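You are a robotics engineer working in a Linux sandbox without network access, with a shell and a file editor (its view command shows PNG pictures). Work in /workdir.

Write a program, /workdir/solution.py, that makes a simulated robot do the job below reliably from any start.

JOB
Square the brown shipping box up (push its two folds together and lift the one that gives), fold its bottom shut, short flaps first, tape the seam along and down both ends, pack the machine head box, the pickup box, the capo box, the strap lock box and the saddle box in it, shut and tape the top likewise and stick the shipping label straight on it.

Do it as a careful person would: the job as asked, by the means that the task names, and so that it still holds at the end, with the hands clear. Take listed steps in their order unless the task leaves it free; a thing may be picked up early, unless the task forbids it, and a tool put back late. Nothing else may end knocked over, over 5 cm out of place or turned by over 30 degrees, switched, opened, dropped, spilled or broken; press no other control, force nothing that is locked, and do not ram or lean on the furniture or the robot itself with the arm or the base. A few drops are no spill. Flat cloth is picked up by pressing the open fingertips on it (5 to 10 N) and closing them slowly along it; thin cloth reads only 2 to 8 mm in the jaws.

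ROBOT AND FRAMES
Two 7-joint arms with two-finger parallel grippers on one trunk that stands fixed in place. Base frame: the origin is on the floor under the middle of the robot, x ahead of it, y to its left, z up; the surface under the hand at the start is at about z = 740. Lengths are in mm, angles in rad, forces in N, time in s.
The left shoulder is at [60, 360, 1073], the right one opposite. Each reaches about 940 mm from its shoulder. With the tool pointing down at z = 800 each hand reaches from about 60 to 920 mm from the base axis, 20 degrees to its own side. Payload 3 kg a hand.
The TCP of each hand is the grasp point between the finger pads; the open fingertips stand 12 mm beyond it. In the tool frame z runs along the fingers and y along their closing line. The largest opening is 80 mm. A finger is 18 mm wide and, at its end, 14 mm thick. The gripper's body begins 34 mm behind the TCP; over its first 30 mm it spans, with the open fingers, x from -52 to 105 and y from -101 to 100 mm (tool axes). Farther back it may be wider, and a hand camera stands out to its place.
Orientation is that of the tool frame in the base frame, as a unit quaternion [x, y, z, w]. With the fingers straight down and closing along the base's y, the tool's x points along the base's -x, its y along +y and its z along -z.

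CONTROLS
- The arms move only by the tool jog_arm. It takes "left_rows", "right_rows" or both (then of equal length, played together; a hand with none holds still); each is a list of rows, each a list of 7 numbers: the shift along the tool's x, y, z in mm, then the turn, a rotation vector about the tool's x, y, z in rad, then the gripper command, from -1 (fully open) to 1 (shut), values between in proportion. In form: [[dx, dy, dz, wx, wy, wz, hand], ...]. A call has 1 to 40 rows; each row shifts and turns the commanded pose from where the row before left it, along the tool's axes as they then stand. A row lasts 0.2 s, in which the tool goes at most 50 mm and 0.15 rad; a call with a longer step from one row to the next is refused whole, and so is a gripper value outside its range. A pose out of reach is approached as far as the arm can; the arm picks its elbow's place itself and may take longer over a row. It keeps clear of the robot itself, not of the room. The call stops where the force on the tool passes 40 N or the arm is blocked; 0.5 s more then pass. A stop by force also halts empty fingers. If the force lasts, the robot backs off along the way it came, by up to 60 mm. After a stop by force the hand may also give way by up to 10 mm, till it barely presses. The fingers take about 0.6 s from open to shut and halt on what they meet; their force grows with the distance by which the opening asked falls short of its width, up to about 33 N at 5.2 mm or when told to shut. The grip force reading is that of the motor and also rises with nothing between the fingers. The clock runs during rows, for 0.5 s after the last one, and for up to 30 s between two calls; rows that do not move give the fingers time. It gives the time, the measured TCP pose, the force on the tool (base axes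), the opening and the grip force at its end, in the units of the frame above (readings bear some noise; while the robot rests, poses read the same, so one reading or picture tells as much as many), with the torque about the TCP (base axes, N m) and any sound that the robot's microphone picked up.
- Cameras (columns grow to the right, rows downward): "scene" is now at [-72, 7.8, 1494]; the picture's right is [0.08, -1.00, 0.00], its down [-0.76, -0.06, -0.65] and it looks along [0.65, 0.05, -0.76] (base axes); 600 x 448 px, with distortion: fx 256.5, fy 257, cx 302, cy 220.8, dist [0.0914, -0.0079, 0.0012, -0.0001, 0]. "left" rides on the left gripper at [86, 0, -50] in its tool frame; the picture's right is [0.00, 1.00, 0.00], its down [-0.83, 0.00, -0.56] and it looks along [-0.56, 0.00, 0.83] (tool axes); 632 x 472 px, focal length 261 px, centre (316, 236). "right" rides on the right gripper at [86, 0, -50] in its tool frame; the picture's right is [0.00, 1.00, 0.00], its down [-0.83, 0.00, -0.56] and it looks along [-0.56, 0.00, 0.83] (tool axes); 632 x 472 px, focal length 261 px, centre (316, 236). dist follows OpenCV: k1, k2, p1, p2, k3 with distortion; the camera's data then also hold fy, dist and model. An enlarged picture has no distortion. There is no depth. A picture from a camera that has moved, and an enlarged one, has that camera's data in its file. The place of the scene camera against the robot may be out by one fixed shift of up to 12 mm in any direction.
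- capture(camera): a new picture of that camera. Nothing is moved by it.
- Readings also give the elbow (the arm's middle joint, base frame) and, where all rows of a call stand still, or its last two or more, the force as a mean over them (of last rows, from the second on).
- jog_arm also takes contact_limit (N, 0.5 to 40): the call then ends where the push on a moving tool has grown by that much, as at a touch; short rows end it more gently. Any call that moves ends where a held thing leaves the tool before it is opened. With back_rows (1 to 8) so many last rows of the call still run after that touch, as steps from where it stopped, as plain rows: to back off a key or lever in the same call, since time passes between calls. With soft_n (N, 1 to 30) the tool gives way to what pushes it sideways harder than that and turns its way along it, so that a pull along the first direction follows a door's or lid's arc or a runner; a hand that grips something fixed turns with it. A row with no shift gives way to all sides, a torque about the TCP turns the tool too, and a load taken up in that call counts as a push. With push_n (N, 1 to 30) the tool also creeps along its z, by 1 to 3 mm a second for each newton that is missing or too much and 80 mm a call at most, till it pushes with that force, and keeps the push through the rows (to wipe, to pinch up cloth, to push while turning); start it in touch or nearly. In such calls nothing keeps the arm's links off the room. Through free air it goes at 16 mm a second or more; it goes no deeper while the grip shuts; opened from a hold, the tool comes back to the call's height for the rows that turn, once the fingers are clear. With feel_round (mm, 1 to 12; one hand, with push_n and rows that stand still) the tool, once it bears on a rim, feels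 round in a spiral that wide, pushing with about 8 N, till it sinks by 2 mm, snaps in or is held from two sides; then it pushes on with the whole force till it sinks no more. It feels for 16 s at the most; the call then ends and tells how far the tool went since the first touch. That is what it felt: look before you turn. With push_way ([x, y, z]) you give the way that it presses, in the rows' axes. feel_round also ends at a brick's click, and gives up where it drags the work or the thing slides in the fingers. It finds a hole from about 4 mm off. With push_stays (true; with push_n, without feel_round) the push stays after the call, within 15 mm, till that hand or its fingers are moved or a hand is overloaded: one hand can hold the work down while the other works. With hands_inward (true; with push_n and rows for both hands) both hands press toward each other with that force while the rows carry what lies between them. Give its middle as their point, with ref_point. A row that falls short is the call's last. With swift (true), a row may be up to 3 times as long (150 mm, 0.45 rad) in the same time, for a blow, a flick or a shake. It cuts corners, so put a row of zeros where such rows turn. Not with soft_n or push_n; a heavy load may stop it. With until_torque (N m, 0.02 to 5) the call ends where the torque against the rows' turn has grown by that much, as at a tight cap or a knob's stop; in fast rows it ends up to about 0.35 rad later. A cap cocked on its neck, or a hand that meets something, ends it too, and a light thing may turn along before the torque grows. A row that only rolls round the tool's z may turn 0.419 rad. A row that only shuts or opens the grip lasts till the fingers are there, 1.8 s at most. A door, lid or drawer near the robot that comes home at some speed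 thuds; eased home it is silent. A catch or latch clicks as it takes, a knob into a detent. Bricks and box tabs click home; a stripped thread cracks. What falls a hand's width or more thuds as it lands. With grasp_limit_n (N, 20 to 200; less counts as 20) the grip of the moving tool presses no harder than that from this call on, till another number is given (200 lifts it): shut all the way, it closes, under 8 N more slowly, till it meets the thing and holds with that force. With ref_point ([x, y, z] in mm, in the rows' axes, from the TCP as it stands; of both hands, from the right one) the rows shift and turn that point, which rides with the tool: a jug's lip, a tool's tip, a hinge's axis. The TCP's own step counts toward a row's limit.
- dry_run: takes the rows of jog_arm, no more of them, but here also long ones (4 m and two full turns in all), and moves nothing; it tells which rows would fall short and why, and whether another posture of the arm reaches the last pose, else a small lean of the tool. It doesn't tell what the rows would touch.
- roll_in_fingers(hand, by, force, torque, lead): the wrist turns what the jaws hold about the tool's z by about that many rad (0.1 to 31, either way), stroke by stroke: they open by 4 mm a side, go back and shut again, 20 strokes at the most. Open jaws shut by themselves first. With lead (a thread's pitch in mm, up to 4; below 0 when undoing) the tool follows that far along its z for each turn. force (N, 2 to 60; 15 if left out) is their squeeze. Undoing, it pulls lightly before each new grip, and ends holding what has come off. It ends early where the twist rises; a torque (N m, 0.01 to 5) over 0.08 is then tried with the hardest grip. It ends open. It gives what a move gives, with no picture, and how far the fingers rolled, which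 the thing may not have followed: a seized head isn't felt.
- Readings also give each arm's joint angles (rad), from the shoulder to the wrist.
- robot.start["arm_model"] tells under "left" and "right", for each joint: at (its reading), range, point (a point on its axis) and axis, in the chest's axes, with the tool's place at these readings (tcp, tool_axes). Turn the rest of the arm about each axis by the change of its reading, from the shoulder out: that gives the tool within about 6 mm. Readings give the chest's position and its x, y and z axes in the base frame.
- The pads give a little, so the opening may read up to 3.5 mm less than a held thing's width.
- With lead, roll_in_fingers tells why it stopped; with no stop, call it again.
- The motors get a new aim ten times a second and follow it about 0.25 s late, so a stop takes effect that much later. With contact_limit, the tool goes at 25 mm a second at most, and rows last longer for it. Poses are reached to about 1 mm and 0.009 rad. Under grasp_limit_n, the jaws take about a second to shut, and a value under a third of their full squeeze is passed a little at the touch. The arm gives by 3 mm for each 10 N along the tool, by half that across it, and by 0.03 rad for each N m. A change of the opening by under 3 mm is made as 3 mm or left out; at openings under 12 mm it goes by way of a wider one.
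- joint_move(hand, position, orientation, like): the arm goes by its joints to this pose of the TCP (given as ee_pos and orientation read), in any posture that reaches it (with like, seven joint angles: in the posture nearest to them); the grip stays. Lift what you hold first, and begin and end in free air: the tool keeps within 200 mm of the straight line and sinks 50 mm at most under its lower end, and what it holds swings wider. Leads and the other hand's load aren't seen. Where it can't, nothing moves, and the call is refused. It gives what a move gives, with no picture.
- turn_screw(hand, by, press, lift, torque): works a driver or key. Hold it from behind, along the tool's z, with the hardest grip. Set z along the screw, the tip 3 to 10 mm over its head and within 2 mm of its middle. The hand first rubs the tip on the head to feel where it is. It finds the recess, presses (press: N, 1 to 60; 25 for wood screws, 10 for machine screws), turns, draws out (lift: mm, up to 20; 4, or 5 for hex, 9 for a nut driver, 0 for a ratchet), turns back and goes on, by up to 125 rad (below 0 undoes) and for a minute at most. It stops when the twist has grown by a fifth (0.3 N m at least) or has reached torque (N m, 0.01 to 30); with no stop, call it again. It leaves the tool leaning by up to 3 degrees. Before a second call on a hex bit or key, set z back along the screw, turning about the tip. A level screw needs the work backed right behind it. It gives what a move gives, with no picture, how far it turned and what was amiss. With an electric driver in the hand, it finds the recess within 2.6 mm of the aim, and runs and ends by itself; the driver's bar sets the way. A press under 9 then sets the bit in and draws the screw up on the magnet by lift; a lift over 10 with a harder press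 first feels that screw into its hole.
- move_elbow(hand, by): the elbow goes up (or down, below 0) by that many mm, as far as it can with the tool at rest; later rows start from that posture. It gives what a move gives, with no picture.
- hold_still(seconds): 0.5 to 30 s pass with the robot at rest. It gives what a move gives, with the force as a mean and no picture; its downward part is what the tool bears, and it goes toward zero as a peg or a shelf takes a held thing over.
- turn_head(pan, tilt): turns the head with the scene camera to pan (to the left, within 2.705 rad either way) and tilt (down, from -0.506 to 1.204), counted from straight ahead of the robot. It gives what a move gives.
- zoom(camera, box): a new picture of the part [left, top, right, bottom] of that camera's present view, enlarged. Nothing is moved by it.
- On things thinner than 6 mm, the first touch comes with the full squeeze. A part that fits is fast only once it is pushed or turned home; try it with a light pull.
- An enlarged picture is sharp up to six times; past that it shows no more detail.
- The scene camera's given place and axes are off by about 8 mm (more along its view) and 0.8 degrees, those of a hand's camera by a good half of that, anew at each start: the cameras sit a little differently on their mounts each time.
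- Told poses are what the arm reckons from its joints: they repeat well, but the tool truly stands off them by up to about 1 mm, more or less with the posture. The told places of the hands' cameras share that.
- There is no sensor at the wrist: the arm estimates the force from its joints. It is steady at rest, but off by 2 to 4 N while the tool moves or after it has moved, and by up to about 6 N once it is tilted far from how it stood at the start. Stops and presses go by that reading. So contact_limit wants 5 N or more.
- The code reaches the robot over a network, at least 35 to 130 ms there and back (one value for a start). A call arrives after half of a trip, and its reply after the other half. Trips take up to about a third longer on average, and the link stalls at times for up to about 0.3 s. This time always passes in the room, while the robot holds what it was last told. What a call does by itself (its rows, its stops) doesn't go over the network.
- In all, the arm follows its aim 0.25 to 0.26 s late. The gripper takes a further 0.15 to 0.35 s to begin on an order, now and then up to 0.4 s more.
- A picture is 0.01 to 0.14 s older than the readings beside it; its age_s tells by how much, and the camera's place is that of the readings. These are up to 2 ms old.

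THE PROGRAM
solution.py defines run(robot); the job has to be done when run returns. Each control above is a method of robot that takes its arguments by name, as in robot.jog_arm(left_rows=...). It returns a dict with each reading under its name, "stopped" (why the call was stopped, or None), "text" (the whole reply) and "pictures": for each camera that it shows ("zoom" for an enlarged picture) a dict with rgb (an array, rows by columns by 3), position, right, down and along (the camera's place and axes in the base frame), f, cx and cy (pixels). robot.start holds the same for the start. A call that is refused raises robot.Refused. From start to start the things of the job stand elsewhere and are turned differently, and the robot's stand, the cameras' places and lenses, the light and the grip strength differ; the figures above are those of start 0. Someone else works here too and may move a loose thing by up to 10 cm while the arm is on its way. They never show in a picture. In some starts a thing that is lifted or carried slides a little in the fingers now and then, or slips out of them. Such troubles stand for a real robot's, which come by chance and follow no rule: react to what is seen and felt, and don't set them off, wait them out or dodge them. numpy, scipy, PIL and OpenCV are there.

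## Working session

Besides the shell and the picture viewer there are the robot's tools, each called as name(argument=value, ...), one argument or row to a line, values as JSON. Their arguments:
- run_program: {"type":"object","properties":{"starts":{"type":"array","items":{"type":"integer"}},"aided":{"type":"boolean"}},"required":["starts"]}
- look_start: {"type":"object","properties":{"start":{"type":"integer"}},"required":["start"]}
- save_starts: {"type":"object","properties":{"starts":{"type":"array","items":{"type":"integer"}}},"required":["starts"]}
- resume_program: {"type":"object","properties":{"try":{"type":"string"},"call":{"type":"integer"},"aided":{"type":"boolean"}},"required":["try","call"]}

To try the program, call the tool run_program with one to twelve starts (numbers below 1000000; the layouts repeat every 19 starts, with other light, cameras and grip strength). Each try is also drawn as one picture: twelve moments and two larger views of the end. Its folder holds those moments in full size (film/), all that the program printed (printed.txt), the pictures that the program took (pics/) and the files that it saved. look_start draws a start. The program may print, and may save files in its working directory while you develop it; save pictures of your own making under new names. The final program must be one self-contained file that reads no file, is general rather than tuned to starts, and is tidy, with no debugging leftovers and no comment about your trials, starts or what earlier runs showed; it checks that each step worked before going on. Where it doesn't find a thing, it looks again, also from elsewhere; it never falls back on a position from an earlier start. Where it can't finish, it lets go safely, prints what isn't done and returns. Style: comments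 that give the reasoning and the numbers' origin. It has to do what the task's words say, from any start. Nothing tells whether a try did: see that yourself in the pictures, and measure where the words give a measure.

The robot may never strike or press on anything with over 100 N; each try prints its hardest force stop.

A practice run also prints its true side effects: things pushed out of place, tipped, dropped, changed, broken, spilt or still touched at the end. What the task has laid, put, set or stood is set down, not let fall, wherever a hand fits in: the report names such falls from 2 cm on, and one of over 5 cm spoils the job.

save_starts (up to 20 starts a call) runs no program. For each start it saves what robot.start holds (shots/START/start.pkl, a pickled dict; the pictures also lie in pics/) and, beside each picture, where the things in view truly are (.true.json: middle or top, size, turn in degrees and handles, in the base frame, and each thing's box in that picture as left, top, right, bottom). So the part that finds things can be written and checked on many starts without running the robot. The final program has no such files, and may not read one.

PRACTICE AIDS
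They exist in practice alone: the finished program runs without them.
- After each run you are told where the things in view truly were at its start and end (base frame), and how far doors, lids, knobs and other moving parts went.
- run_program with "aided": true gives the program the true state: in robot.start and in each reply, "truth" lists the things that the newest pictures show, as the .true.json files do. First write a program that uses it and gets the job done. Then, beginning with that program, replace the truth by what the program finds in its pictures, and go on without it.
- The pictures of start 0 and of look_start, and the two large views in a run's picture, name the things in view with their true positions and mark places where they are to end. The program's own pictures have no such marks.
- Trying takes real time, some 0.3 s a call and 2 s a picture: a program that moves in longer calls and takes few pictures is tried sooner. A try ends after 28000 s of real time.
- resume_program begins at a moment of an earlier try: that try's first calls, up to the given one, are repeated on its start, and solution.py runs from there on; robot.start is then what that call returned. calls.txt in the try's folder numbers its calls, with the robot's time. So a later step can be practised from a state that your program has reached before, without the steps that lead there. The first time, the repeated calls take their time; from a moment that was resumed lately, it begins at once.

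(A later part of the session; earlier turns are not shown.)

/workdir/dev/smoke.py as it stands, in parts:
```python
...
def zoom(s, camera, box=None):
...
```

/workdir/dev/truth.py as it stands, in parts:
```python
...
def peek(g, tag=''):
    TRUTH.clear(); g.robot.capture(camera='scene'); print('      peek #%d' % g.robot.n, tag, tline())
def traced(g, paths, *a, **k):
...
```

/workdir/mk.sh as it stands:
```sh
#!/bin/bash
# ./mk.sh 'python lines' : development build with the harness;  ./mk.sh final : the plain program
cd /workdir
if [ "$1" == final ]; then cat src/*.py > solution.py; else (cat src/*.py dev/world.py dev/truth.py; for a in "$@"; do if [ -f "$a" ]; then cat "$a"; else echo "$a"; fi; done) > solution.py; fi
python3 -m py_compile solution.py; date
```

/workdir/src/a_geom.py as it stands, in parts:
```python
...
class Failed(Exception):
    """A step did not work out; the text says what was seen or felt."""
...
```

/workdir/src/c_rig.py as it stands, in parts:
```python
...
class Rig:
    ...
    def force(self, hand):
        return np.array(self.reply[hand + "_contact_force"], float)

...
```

```bash
cd /workdir; for s in 48; do sed -n '/== step 2/,$p' runs/081_start$s/trace.txt | cut -c1-170; done; echo; sed -n '/== step 1/,$p' runs/081_start46/trace.txt | cut -c1-170;  grep -n "leaflet" runs/081_start44/trace.txt | cut -c1-150
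```

```text
== step 2 at call 56, clock 111, real 189: open the flat carton
   plan (0,) 1.4
   126 #70 key = self.ready({key: within(befo l F[ 0.2  0.  -1.6] d[-0.1  0.3 -0.3] w40.1 | r F[ 0.5 -1.7  0.5] d[0.1 0.1 0.1] w10.2
   look #73 carton slr share 0.96 of 1998 moved [-0.1  0.1] -0.0  ERR [-1.7  1.1] 0.5 BOX [535.0, 171.0, 742.0] y-90.0 t0 lw:2 rw:2 3s
   128 #74 move(chain([over, near]))          l F[ 0.3  0.5 -0.2] d[-0.3  0.3  0.5] w40.1 | r F[-0.4 -0.1 -0.1] d[-0.3  0.  -0.1] w10.2
   131 #75 move(down, contact_limit=12)       l F[ 0.1  0.9 -0.3] d[-0.2 -0.1  0.4] w40.1 | r F[-0.3 -1.6  0.1] d[-0.1 -0.5 -0.8] w10.2
   141 #77 move(push)                         l F[ 0.1  7.4 -1.7] d[0.7 3.  0. ] w40.1 | r F[ 0.8 -4.8  7.9] d[ 1.  -0.9  2.9] w10.4
   146 #78 move(away)                         l F[ 0.5  0.6 -0.7] d[-0.3  1.3 -0.6] w40.1 | r F[ 0.5  0.1 -0.2] d[ 0.1 -0.1 -1.2] w10.2
   look #81 carton slr share 0.96 of 2873 moved [8.5 2.7] -0.6 [30.2] ERR [-2.2  1.1] 0.1 BOX [537.0, 163.0, 742.0] y-91.0 t0 lw:29.9 rw:29.9 3s
== step 3 at call 81, clock 146, real 245: stand it bottom up
   plan (20, 0, 1) 1.5
   160 #94 key = self.ready({key: within(befo r F[-0.9 -0.9 -0.5] d[-0.1 -0.2  0.1] w59.7
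   look #97 carton slr share 0.93 of 3455 moved [-1.1 -0.7] 0.1  ERR [-1.1  1.4] -0.0 BOX [537.0, 163.0, 742.0] y-91.0 t0 lw:29.9 rw:29.9 3s
   162 #98 move(chain([before, grasp]), step= r F[-0.9 -1.6 -1.7] d[ 0.1 -0.3 -0.5] w59.7
   164 #99 if not take({"right": BOARD}):     r F[-0.6 -1.6 -1.1] d[ 0.1 -0.3  0. ] w3.4
   169 #100 move(turned, step=20, turn=0.08)   r F[-0.2 -0.8 -0.7] d[-0.1  0.1  0. ] w3.4
   170 #101 move(stood, step=5)                r F[ 1.1 -2.5  4.4] d[ 1.  -0.5  1.4] w3.4
   172 #102 grip({"right": 30})                r F[ 0.1 -1.6  0.9] d[ 0.9 -0.5  1.3] w30.4
   173 #103 move(away)                         r F[ 0.6 -1.1 -0.4] d[-0.2 -1.  -0.2] w30.4
   look #106 carton slr share 0.90 of 4247 moved [  9.5 -10. ] 0.1 [36.5] ERR [-1.7  1. ] -0.1 BOX [472.0, 149.0, 877.0] y-91.0 t90 lw:37.6 rw:37.6 3s
== step 4 at call 106, clock 173, real 293: set it square
   plan (1, 1) 1.5
   183 #117 key = self.ready({key: within(befo l F[-0.2  0.3 -2. ] d[-0.   0.1  0.5] w50.2 | r F[ 0.3 -0.2 -0.4] d[-0.  -0.2  0.2] w50.3
   look #120 carton slr share 0.87 of 3929 moved [-0.3  0. ] -0.7  ERR [-1.4  0.9] 0.5 BOX [472.0, 149.0, 877.0] y-91.0 t90 lw:37.6 rw:37.6 3s
   186 #121 move(chain([over, down]), step=25) l F[-1.3  0.4 -0.4] d[-0.3 -0.5  0.1] w50.2 | r F[-0.2 -0.7 -0.1] d[-0.3 -0.3  0.2] w50.3
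   188 #122 if not take({"left": BOARD, "right l F[-0.2  2.6 -0.7] d[0. 0. 0.] w3.4 | r F[ 0.2 -2.8  0.5] d[-0.5 -0.8 -0.1] w3.4
   195 #123 move(racked, step=20, turn=0.1)    l F[ 0.8  0.  -1.9] d[-1.  -0.5 -0.1] w3.4 | r F[-0.3 -0.4 -1. ] d[ 0.6 -0.5 -0.2] w3.4
   196 #124 move(stood)                        l F[ 2.5 -1.  -1. ] d[-1.1  0.2  0.1] w3.2 | r F[-1.4  0.5  1.7] d[0.4 0.1 0. ] w3.4
   197 #125 grip({"left": 40, "right": 40})    l F[ 0.7  1.  -0.8] d[-0.8 -0.1 -0.1] w40.3 | r F[-0.6 -1.6  0.1] d[ 0.7 -0.5  0.1] w40.5
   198 #126 move(away)                         l F[ 1.6  0.1 -0.9] d[-1.3  0.5  0.3] w40.3 | r F[ 0.2 -0.9  0.5] d[ 0.8 -0.6 -0.4] w40.5
   look #129 carton slr share 0.82 of 4150 moved [0.2 0.6] -0.2 [90.5] ERR [0.4 0.2] 0.2 BOX [452.0, -15.0, 877.0] y-46.0 t90 lw:89.2 rw:89.2 3s
== step 5 at call 129, clock 198, real 351: fold its bottom shut
   plan (-1,) 0.5
   211 #141 key = self.ready({key: within(befo l F[ 0.3 -1.1 -0.6] d[-0.1 -0.5 -0.1] w50.3 | r F[-1.7 -1.7  0.4] d[ 0.2  0.2 -0.2] w0.0
   look #144 carton slr share 0.82 of 3465 moved [-0.8 -0.4] -0.3  ERR [1.1 0.6] 0.5 BOX [452.0, -15.0, 877.0] y-46.0 t90 lw:89.2 rw:89.2 3s
   214 #145 move(chain([over, down]), step=25) l F[ 0.1 -0.4 -1.4] d[-0.3  0.2  0.2] w50.3 | r F[-1.8 -2.7  1.3] d[-0.4 -0.8  0.2] w0.0
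   216 #146 if not take({"left": BOARD}):      l F[ 0.2 -0.3 -2. ] d[-0.2  0.3  0.1] w3.4
   219 #147 move(bend, step=8, turn=0.06)      l F[-1.3 -0.2 -1. ] d[0.2 0.  0.1] w3.4
   224 #148 move(push, step=8)                 l F[-11.    6.3  -2. ] d[-3.9  1.8 -1.9] w3.7 | r F[ 10.9 -10.2   5.8] d[ 6.7 -5.1  2.5] w0.0
   226 #149 grip({"left": 80})                 l F[ 0.3  0.8 -2.4] d[ 0.2  0.1 -0.4] w79.9
   NOTE #150 jog_arm ['stopped in row 20 (left hand): the force on the tool passed its limit at 52 N (the readings are from after the stop); the commanded pose is now the
   230 #150 move(hook, step=10)                l F[-0.9  2.  11.1] d[0. 0. 0.] w79.7 | r F[ 0.8 -5.1 -0.1] d[ 4.4 -4.5 -0.4] w0.0
FAILED step 5 stopped in row 20 (left hand): the force on the tool passed its limit at 52 N (the readings are from after the stop); the commanded pose is now the measured
      peek #151 end BOX [472.0, 16.0, 881.0] y-13.0 t94 bbf:-9.4 btf:-14.2 fbf:-6.2 lbf:7.6 lw:22.7 rbf:7.6 rw:22.7

== step 1 at call 33, clock 44, real 81: make room
   plan (-190, 0, 1) 1.5
    82 #37 key = self.ready({key: within(befo r F[ 0.2 -0.1 -0.8] d[-0.3  0.  -0.1] w50.0
   look #40 tape gun slr share 0.95 of 1995 moved [-1.4 -0.4] -0.1  ERR [-1.1 -1.9] -0.4  3s
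    84 #41 move(chain([over, near]))          r F[ 1.4  0.6 -1.2] d[ 0.2  0.3 -0.1] w50.0
    86 #42 move(down, contact_limit=12)       r F[2.7 1.8 0.1] d[-0.1 -0.1  0.2] w50.0
    88 #43 if not take({"right": HANDLE_WIDTH r F[ 1.9 -0.7  2.2] d[-0.2 -0.2  0.3] w21.8
    90 #44 move(drag, step=6, turn=0.04)      r F[0.2 2.6 2.2] d[-0.6  0.1  0.2] w21.8
    92 #45 grip({"right": 50})                r F[ 1.7  1.3 -0.9] d[-0.2 -0.1  0.1] w50.0
    93 #46 move(lift)                         r F[ 1.2 -0.1 -1. ] d[-0.3  0.2 -0.2] w50.0
   look #49 tape gun slr share 0.88 of 1825 moved [0.5 2.7] 0.4  ERR [-1.  -1.4] 0.1  3s
   plan ('left', 1, 0, -22) 1.3
   115 #55 key = self.ready({key: within(befo l F[0.3 0.9 0.5] d[-0.2 -0.3 -0.3] w72.2
   look #58 strap lock box slr share 0.61 of 858 moved [0.6 0.9] -0.7  ERR [1.  0.3] 0.7  3s
   117 #59 move(chain([over, near]))          l F[0.5 1.2 1.2] d[ 0.4 -0.1  1.1] w72.2
   119 #60 move(down, contact_limit=8)        l F[0.4 0.4 0.3] d[ 0.4  0.3 -0.3] w72.2
   122 #61 if not take({hand: width}, 20):    l F[0.6 0.5 0.1] d[ 0.5  0.3 -0.1] w46.2
FAILED step 1 the strap lock box is not in the fingers
      peek #62 end BOX [435.0, 171.0, 742.0] y-90.0 t0 lw:2
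3:   look #8 leaflet s share 0.64 of 429 moved [110.1  41.6] 41.0  no truth  3s
4:   look #9 leaflet s share 0.64 of 429 moved [72.1 45.4] 41.0  no truth  2s
5:   look #10 leaflet UNSEEN ['scene']
```

```bash
cd /workdir; for s in 44 52; do grep -E "move\((bend|push, step|hook|across|inward|roll|flat|leave)" runs/081_start$s/trace.txt | cut -c1-170; echo; done; ls runs/081_start48/film runs/081_start48/pics | head -60 | tr '\n' ' '; ls runs/081_start48/pics | tail -12 | tr '\n' ' '
```

```text
   201 #133 move(bend, step=8, turn=0.06)      l F[-0.1  3.6  1. ] d[ 0.5 -0.3  0.1] w3.4
   206 #134 move(push, step=8)                 l F[-2.3  5.7  2.1] d[-0.3  1.2 -0.9] w3.4 | r F[ 1.9 -0.3 14.7] d[1.3 0.1 5.8] w0.0
   213 #136 move(hook, step=10)                l F[-0.5  4.7  6.3] d[0.8 0.1 1.6] w79.6
   216 #137 move(across, step=25, jaws={"right l F[1.9 5.3 4.8] d[1.  0.4 1.4] w79.6 | r F[-0.4  2.3 -1. ] d[-0.5  0.   0.4] w40.1
   217 #138 move(inward, step=15)              l F[1.2 4.6 5.6] d[1.  0.3 1.4] w79.6 | r F[-0.6  2.4 -0.3] d[-0.4  0.4 -0.2] w40.1
   225 #140 move(roll, step=10, turn=0.06)     l F[0.2 2.5 7.7] d[ 1.6 -0.8  1.4] w79.6 | r F[-3.9  3.9  3.3] d[-0.8 -0.2 -0.2] w3.4
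   237 #146 move(hook, step=8)                 l F[-0.1  1.8  8.6] d[ 0.5 -0.8  4.3] w79.9
   240 #148 move(leave, step=15)               l F[-2.1  3.1 10.1] d[ 0.3 -0.8  4.4] w79.9 | r F[-1.4  2.4 -0.5] d[-0.9  0.1 -0.6] w12.2
   242 #149 move(flat, step=10, last=GENTLY)   l F[ 1.2  1.8 15.6] d[ 1.  -1.6  7.5] w78.9

   187 #130 move(bend, step=8, turn=0.06)      l F[-0.2  0.1  2.6] d[ 0.3 -0.2 -0.2] w3.4
   192 #131 move(push, step=8)                 r F[ 2.3 -2.7  8.8] d[ 0.5 -0.4  5.4] w0.0
   199 #133 move(hook, step=10)                l F[1.3 1.2 5.7] d[ 0.8 -0.4  1.9] w79.9
   201 #134 move(across, step=25, jaws={"right l F[0.2 2.6 5.8] d[ 0.9 -0.3  1.7] w79.9 | r F[ 1.2 -1.8 -3.2] d[-0.2  0.7  0.3] w40.0
   203 #135 move(inward, step=15)              l F[0.6 0.5 5.5] d[ 0.9 -0.5  1.6] w79.9 | r F[ 1.8 -2.5 -2.5] d[-0.6  0.4  0.2] w40.0
   210 #137 move(roll, step=10, turn=0.06)     l F[ 1.5 -1.4  5.8] d[ 0.9 -1.3  1.6] w79.9 | r F[ 1.1 -2.7 -0.6] d[-0.8 -0.6  0.5] w3.4
   220 #141 move(hook, step=8)                 l F[-0.3  0.2 10. ] d[ 0.4 -1.2  4.3] w80.0
   223 #143 move(leave, step=15)               l F[-1.4  0.4 11.2] d[ 0.4 -1.2  4.2] w80.0 | r F[ 1.8 -3.6 -3.6] d[-1.  0. -0.] w12.4
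   225 #144 move(flat, step=10, last=GENTLY)   l F[ 1.7  0.8 15.1] d[ 0.5 -1.9  7. ] w78.9 | r F[ 1.8 -3.6 -3.7] d[-1.   0.   0.3] w12.4
   705 #456 move(bend, step=8, turn=0.06)      l F[-1.   2.6 -0.4] d[ 0.1  0.2 -0.2] w3.4
   710 #457 move(push, step=8)                 r F[ 2.2 -2.7  4.3] d[-0.1 -0.3  3. ] w0.0
   717 #459 move(hook, step=10)                l F[0.7 0.8 5.3] d[ 1.4 -0.7  1.4] w79.4
   720 #460 move(across, step=25, jaws={"right r F[ 1.8 -1.3 -3.3] d[ 0.2  0.7 -0. ] w40.0
   721 #461 move(inward, step=15)              r F[ 1.1 -2.5 -2.6] d[0.4 0.1 0.2] w40.0
   729 #463 move(roll, step=10, turn=0.06)     r F[ 0.9 -3.6 -2.7] d[-0.5 -0.3 -0.5] w3.5
   741 #468 move(hook, step=8)                 l F[2.1 2.4 7.9] d[ 0.7 -0.6  3.9] w79.8 | r F[-0.8 -5.  -3.1] d[-1.  -0.5 -1. ] w3.4
   744 #470 move(leave, step=15)               l F[1.9 2.6 8.1] d[ 0.7 -0.7  4.1] w80.0 | r F[ 0.8 -2.6 -3.1] d[-0.4  0.3 -0.2] w12.4
   746 #471 move(flat, step=10, last=GENTLY)   l F[ 0.4  0.6 13.8] d[ 0.9 -1.9  7.7] w78.7

runs/081_start48/film: 00_0s.png 01_14s.png 02_30s.png 03_41s.png 04_90s.png 05_102s.png 06_124s.png 07_140s.png 08_169s.png 09_195s.png 10_230s.png 11_230s.png  runs/081_start48/pics: 000_left.json 000_left.png 000_right.json 000_right.png 000_scene.json 000_scene.png 005_zoom.json 005_zoom.png 006_zoom.json 006_zoom.png 007_zoom.json 007_zoom.png 008_zoom.json 008_zoom.png 009_zoom.json 009_zoom.png 010_zoom.json 010_zoom.png 011_zoom.json 011_zoom.png 013_zoom.json 013_zoom.png 014_zoom.json 014_zoom.png 015_zoom.json 015_zoom.png 016_zoom.json 016_zoom.png 017_zoom.json 017_zoom.png 018_zoom.json 018_zoom.png 019_zoom.json 019_zoom.png 020_zoom.json 020_zoom.png 021_zoom.json 021_zoom.png 023_zoom.json 023_zoom.png 024_zoom.json 024_zoom.png 025_zoom.json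 025_zoom.png 029_zoom.json 158_zoom.json 158_zoom.png 159_zoom.json 159_zoom.png 165_zoom.json 165_zoom.png 166_zoom.json 166_zoom.png 167_zoom.json 167_zoom.png 176_scene.json 176_scene.png 
```

```bash
cd /workdir; python3 - <<'E'
import cv2, numpy as np
d='runs/081_start48/'
ims=[cv2.imread(d+'film/10_230s.png'), cv2.imread(d+'pics/166_zoom.png'), cv2.imread(d+'pics/167_zoom.png'), cv2.imread(d+'pics/165_zoom.png')]
ims=[cv2.resize(i,(600,448)) for i in ims]
cv2.imwrite('/tmp/m.png', np.vstack([np.hstack(ims[:2]),np.hstack(ims[2:])]))
E
ls runs/081_start48/pics | tail -30 | tr '\n' ' '
```

```text
149_zoom.json 149_zoom.png 150_zoom.json 150_zoom.png 151_zoom.json 151_zoom.png 152_zoom.json 152_zoom.png 153_zoom.json 153_zoom.png 154_zoom.json 154_zoom.png 155_zoom.json 155_zoom.png 156_zoom.json 156_zoom.png 157_zoom.json 157_zoom.png 158_zoom.json 158_zoom.png 159_zoom.json 159_zoom.png 165_zoom.json 165_zoom.png 166_zoom.json 166_zoom.png 167_zoom.json 167_zoom.png 176_scene.json 176_scene.png # NOTES (dev/ holds pieces; solution.py is built by cat)
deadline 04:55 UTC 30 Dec
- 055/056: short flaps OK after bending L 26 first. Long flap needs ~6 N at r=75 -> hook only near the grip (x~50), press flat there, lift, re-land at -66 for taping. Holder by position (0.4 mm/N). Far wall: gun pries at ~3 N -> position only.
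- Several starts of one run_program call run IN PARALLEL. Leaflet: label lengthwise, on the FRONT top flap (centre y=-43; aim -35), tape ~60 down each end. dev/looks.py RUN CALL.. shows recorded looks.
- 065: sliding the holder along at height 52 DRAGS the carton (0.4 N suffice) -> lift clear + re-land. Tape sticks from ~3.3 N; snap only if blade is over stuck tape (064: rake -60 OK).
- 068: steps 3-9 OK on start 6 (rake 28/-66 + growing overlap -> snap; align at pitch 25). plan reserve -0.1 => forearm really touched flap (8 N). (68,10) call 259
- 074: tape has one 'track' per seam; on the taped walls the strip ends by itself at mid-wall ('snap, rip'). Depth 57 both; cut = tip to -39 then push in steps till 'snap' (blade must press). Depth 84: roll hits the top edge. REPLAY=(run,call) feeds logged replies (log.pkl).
```

View /tmp/m.png

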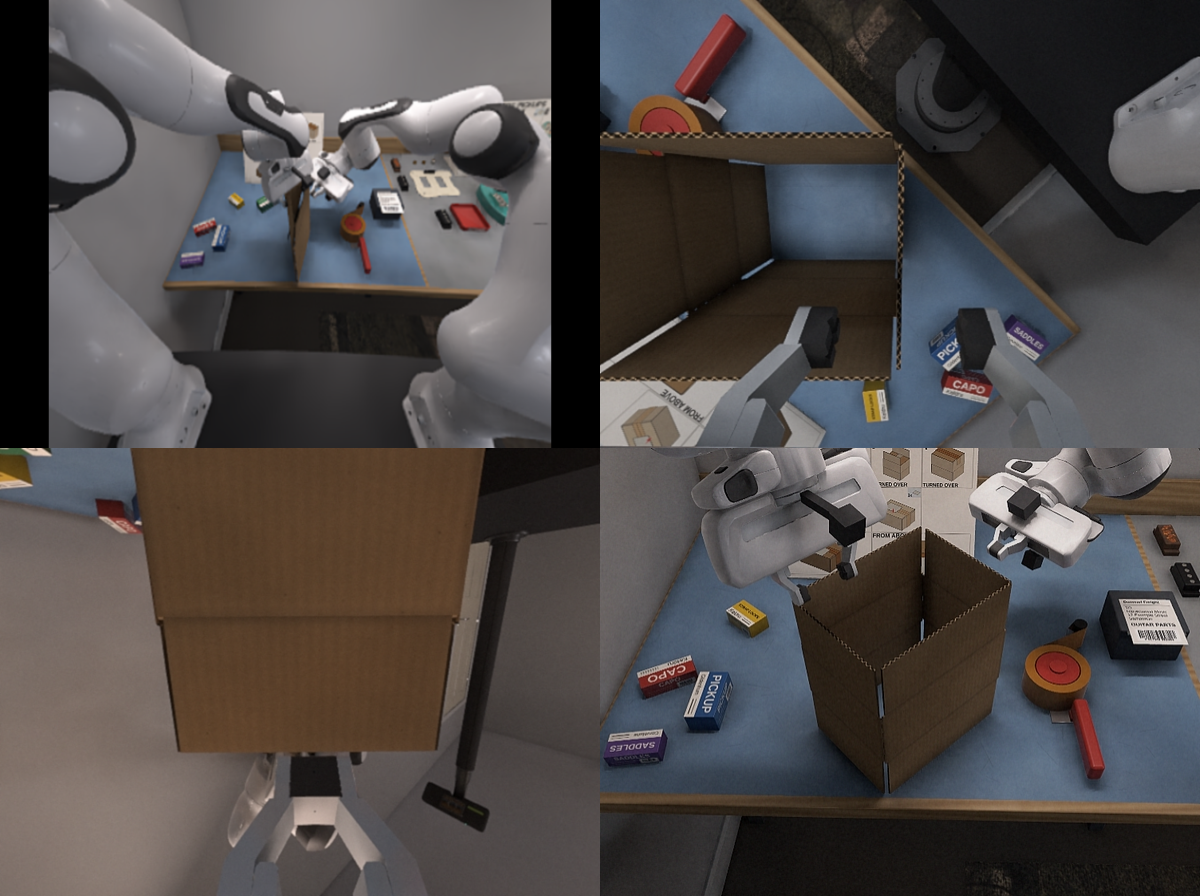

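```bash
cd /workdir; cat > /tmp/t.py <<'E'
def before(job, i):
    if i != 5: return
    g = job.rig
    def mv(paths, **k):
        if g.robot.n == 147:
            for j in range(0, len(paths['right']), 2):
                traced(g, {'right': paths['right'][j:j + 2]}, **k); print('   L', g.force('left'), 'R', g.force('right')); peek(g, str(j))
                if j in (4, 8, 12, 16): g.robot.capture(camera='right'); g.robot.capture(camera='left'); g.robot.zoom(camera='scene', box=[220, 120, 380, 240])
            raise Failed('enough')
        return traced(g, paths, **k)
    g.move = mv
E
./mk.sh 'FROM=((81,48),0)' 'REPLAY=((81,48),147)' 'SAVE=False' /tmp/t.py; grep -n "jog_arm" runs/081_start48/calls.txt | tail -8 | cut -c1-100
```

```text
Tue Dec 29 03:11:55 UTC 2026
126:126 198.4 s jog_arm
141:141 211.1 s jog_arm
145:145 213.9 s jog_arm
146:146 215.8 s jog_arm
147:147 218.6 s jog_arm
148:148 223.7 s jog_arm
149:149 225.7 s jog_arm
150:150 230.3 s jog_arm
```

resume_program(
  try="runs/081_start48",
  call=147,
  aided=true,
)

```text
start 48: the program ran to its end; ended at 260 s after 31 calls; force stops 0; side effects: post carton left bottom is still touched; post carton right bottom is still touched; post carton front bottom is still touched; picture: runs/082_start48/film.png
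truly, at the start (base frame, mm): brown shipping box middle [535.0, 171.0, 742.0], turned -90.0 degrees; machine head box middle [733.0, 194.0, 759.0], turned -51.0 degrees; brown shipping box inside top [490.0, 171.0, 829.0], turned -90.0 degrees; pickup box middle [531.0, 372.0, 758.0], turned -179.0 degrees; capo box middle [585.0, 459.0, 754.0], turned 119.0 degrees; strap lock box middle [734.0, 356.0, 755.0], turned -129.0 degrees; saddle box middle [720.0, 15.0, 752.0], turned 67.0 degrees; shipping label middle [680.0, -380.0, 815.0], turned -90.0 degrees; brown shipping box back top flap middle [629.0, -1.0, 752.0], turned to 0.0 degrees (shut 90.0, open 0.0); brown shipping box back wall middle [535.0, -1.0, 752.0], turned to 178.0 degrees (shut 90.0, open 0.0); red tape gun middle [549.0, -216.0, 769.0], turned 2.0 degrees; brown shipping box back bottom flap middle [441.0, -1.0, 752.0], turned to 0.0 degrees (shut 90.0, open 0.0); brown shipping box front top flap middle [629.0, 171.0, 742.0], turned to 0.0 degrees (shut 90.0, open 0.0); brown shipping box left bottom flap middle [445.0, 200.0, 749.0], turned to 0.0 degrees (shut 90.0, open 0.0); brown shipping box left wall middle [535.0, 200.0, 749.0], turned to 2.0 degrees (shut 90.0, open 0.0); brown shipping box left top flap middle [625.0, 200.0, 749.0], turned to 0.0 degrees (shut 90.0, open 0.0)
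truly, at the end (base frame, mm): brown shipping box middle [467.0, 25.0, 877.0], turned -26.0 degrees; brown shipping box inside top [505.0, 104.0, 922.0], turned -26.0 degrees; pickup box middle [531.0, 372.0, 758.0], turned -179.0 degrees; capo box middle [585.0, 459.0, 754.0], turned 119.0 degrees; strap lock box middle [734.0, 356.0, 755.0], turned -129.0 degrees; saddle box middle [439.0, 462.0, 752.0], turned 98.0 degrees; shipping label middle [680.0, -380.0, 815.0], turned -90.0 degrees; brown shipping box left bottom flap middle [442.0, 118.0, 963.0], turned to 28.5 degrees (shut 90.0, open 0.0); brown shipping box right bottom flap middle [629.0, 41.0, 966.0], turned to 18.3 degrees (shut 90.0, open 0.0); brown shipping box front bottom flap middle [463.0, 18.0, 971.0], turned to -10.8 degrees (shut 90.0, open 0.0); brown shipping box right wall middle [638.0, 31.0, 877.0], turned to 66.0 degrees (shut 90.0, open 0.0); brown shipping box left wall middle [429.0, 134.0, 877.0], turned to 66.0 degrees (shut 90.0, open 0.0); brown shipping box back bottom flap middle [602.0, 144.0, 972.0], turned to -5.8 degrees (shut 90.0, open 0.0); brown shipping box right top flap middle [638.0, 31.0, 787.0], turned to 0.8 degrees (shut 90.0, open 0.0); brown shipping box back wall middle [600.0, 140.0, 877.0], turned to 114.0 degrees (shut 90.0, open 0.0); brown shipping box left top flap middle [428.0, 135.0, 787.0], turned to -1.2 degrees (shut 90.0, open 0.0)
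truly, parts that move: brown shipping box back top flap turns from 90 (shut) to 0 (open) degrees: 0 at the start, -0.3 to 0.3 on the way, 0.3 at the end; brown shipping box back wall turns from 90 (shut) to 0 (open) degrees: 178 at the start, 82.5 to 178 on the way, 114 at the end; brown shipping box back bottom flap turns from 90 (shut) to 0 (open) degrees: 0 at the start, -8.1 to 0.3 on the way, -5.8 at the end; brown shipping box front top flap turns from 90 (shut) to 0 (open) degrees: 0 at the start, 0 to 2.2 on the way, 0.3 at the end; brown shipping box left bottom flap turns from 90 (shut) to 0 (open) degrees: 0 at the start, -0.8 to 28.5 on the way, 28.5 at the end; brown shipping box left wall turns from 90 (shut) to 0 (open) degrees: 2 at the start, 2 to 97.5 on the way, 66 at the end; brown shipping box left top flap turns from 90 (shut) to 0 (open) degrees: 0 at the start, -1.2 to 0 on the way, -1.2 at the end; brown shipping box front bottom flap turns from 90 (shut) to 0 (open) degrees: 0 at the start, -10.8 to 0 on the way, -10.8 at the end
survey benc 750 39 -0.5 (0.98) cart [-1.8  1.2] 0.5 (0.99) leaf 875 125 -90.4 (0.99) tape [3.5 0.5] 0.4 (0.86) labe [4.9 1.8] 0.6 (0.87) mach [-2.   3.1] 0.8 (0.79) pick [-0.3  2.9] -10.7 (0.49) capo [-3.9  0.7] 0.2 (0.90) stra [-2.9 -2.6] 0.7 (0.65) sadd [-3.9  1.2] 0.3 (0.80)
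FAILED step 5 enough
```

```bash
cd /workdir; sed -n '/#147/,$p' runs/082_start48/trace.txt | grep -v "^  *[0-9]* #14[89]" | grep -E "peek|^   L" | cut -c1-150; python3 - <<'E'
import cv2, numpy as np, glob
f=sorted(glob.glob('runs/082_start48/pics/*.png'))
f=[x for x in f if 'zoom' in x or 'left' in x or 'right' in x][-12:]
ims=[cv2.resize(cv2.imread(x),(400,300)) for x in f]
cv2.imwrite('/tmp/m.png', np.vstack([np.hstack(ims[i:i+3]) for i in range(0,9,3)]))
E
```

```text
   L [-0.9  0.9 -2.9] R [-0.5 -3.7  1.4]
      peek #149 0 BOX [455.0, -13.0, 877.0] y-44.0 t90 lbf:25.1 lw:87.5 rbf:5.4 rw:87.5
   L [-1.8  2.9 -2.5] R [ 0.5 -4.6  1.2]
      peek #151 2 BOX [463.0, -1.0, 877.0] y-36.0 t90 fbf:-2.5 lbf:25.8 lw:80 rbf:12.3 rw:80
   L [-3.2  2.5 -2.7] R [ 2.3 -4.5  2.6]
      peek #153 4 BOX [475.0, 19.0, 877.0] y-25.0 t90 bbf:-2.9 fbf:-8.5 lbf:26 lw:68.1 rbf:13 rw:68.1
   L [-5.2  3.7 -2.6] R [ 4.9 -5.   3.7]
      peek #158 6 BOX [473.0, 20.0, 877.0] y-25.0 t90 bbf:-4 fbf:-8.6 lbf:26.3 lw:68.1 rbf:15.7 rw:68.1
   L [-7.   4.5 -3.3] R [ 6.2 -7.   4.4]
      peek #160 8 BOX [472.0, 21.0, 877.0] y-26.0 t90 bbf:-4.8 fbf:-9.1 lbf:26.9 lw:67.8 rbf:17.3 rw:67.8
   L [-8.8  5.5 -3.3] R [ 8.2 -7.1  5. ]
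      peek #165 10 BOX [470.0, 22.0, 877.0] y-26.0 t90 bbf:-5.2 fbf:-9.4 lbf:27.4 lw:67.5 rbf:18.2 rw:67.5
   L [-10.1   6.6  -2.8] R [10.  -9.   5.3]
      peek #167 12 BOX [469.0, 23.0, 877.0] y-26.0 t90 bbf:-5.5 fbf:-10 lbf:27.9 lw:66.9 rbf:18.3 rw:66.9
   L [-11.4   6.9  -3.3] R [ 10.2 -10.7   5. ]
      peek #172 14 BOX [468.0, 25.0, 877.0] y-26.0 t90 bbf:-5.7 fbf:-10.5 lbf:28.2 lw:66.3 rbf:18.3 rw:66.3
   L [-12.1   7.   -3.3] R [10.6 -9.1  5.9]
      peek #174 16 BOX [467.0, 25.0, 877.0] y-26.0 t90 bbf:-5.8 fbf:-10.8 lbf:28.5 lw:66 rbf:18.3 rw:66
      peek #178 end BOX [467.0, 25.0, 877.0] y-26.0 t90 bbf:-5.8 fbf:-10.8 lbf:28.5 lw:66 rbf:18.3 rw:66
```

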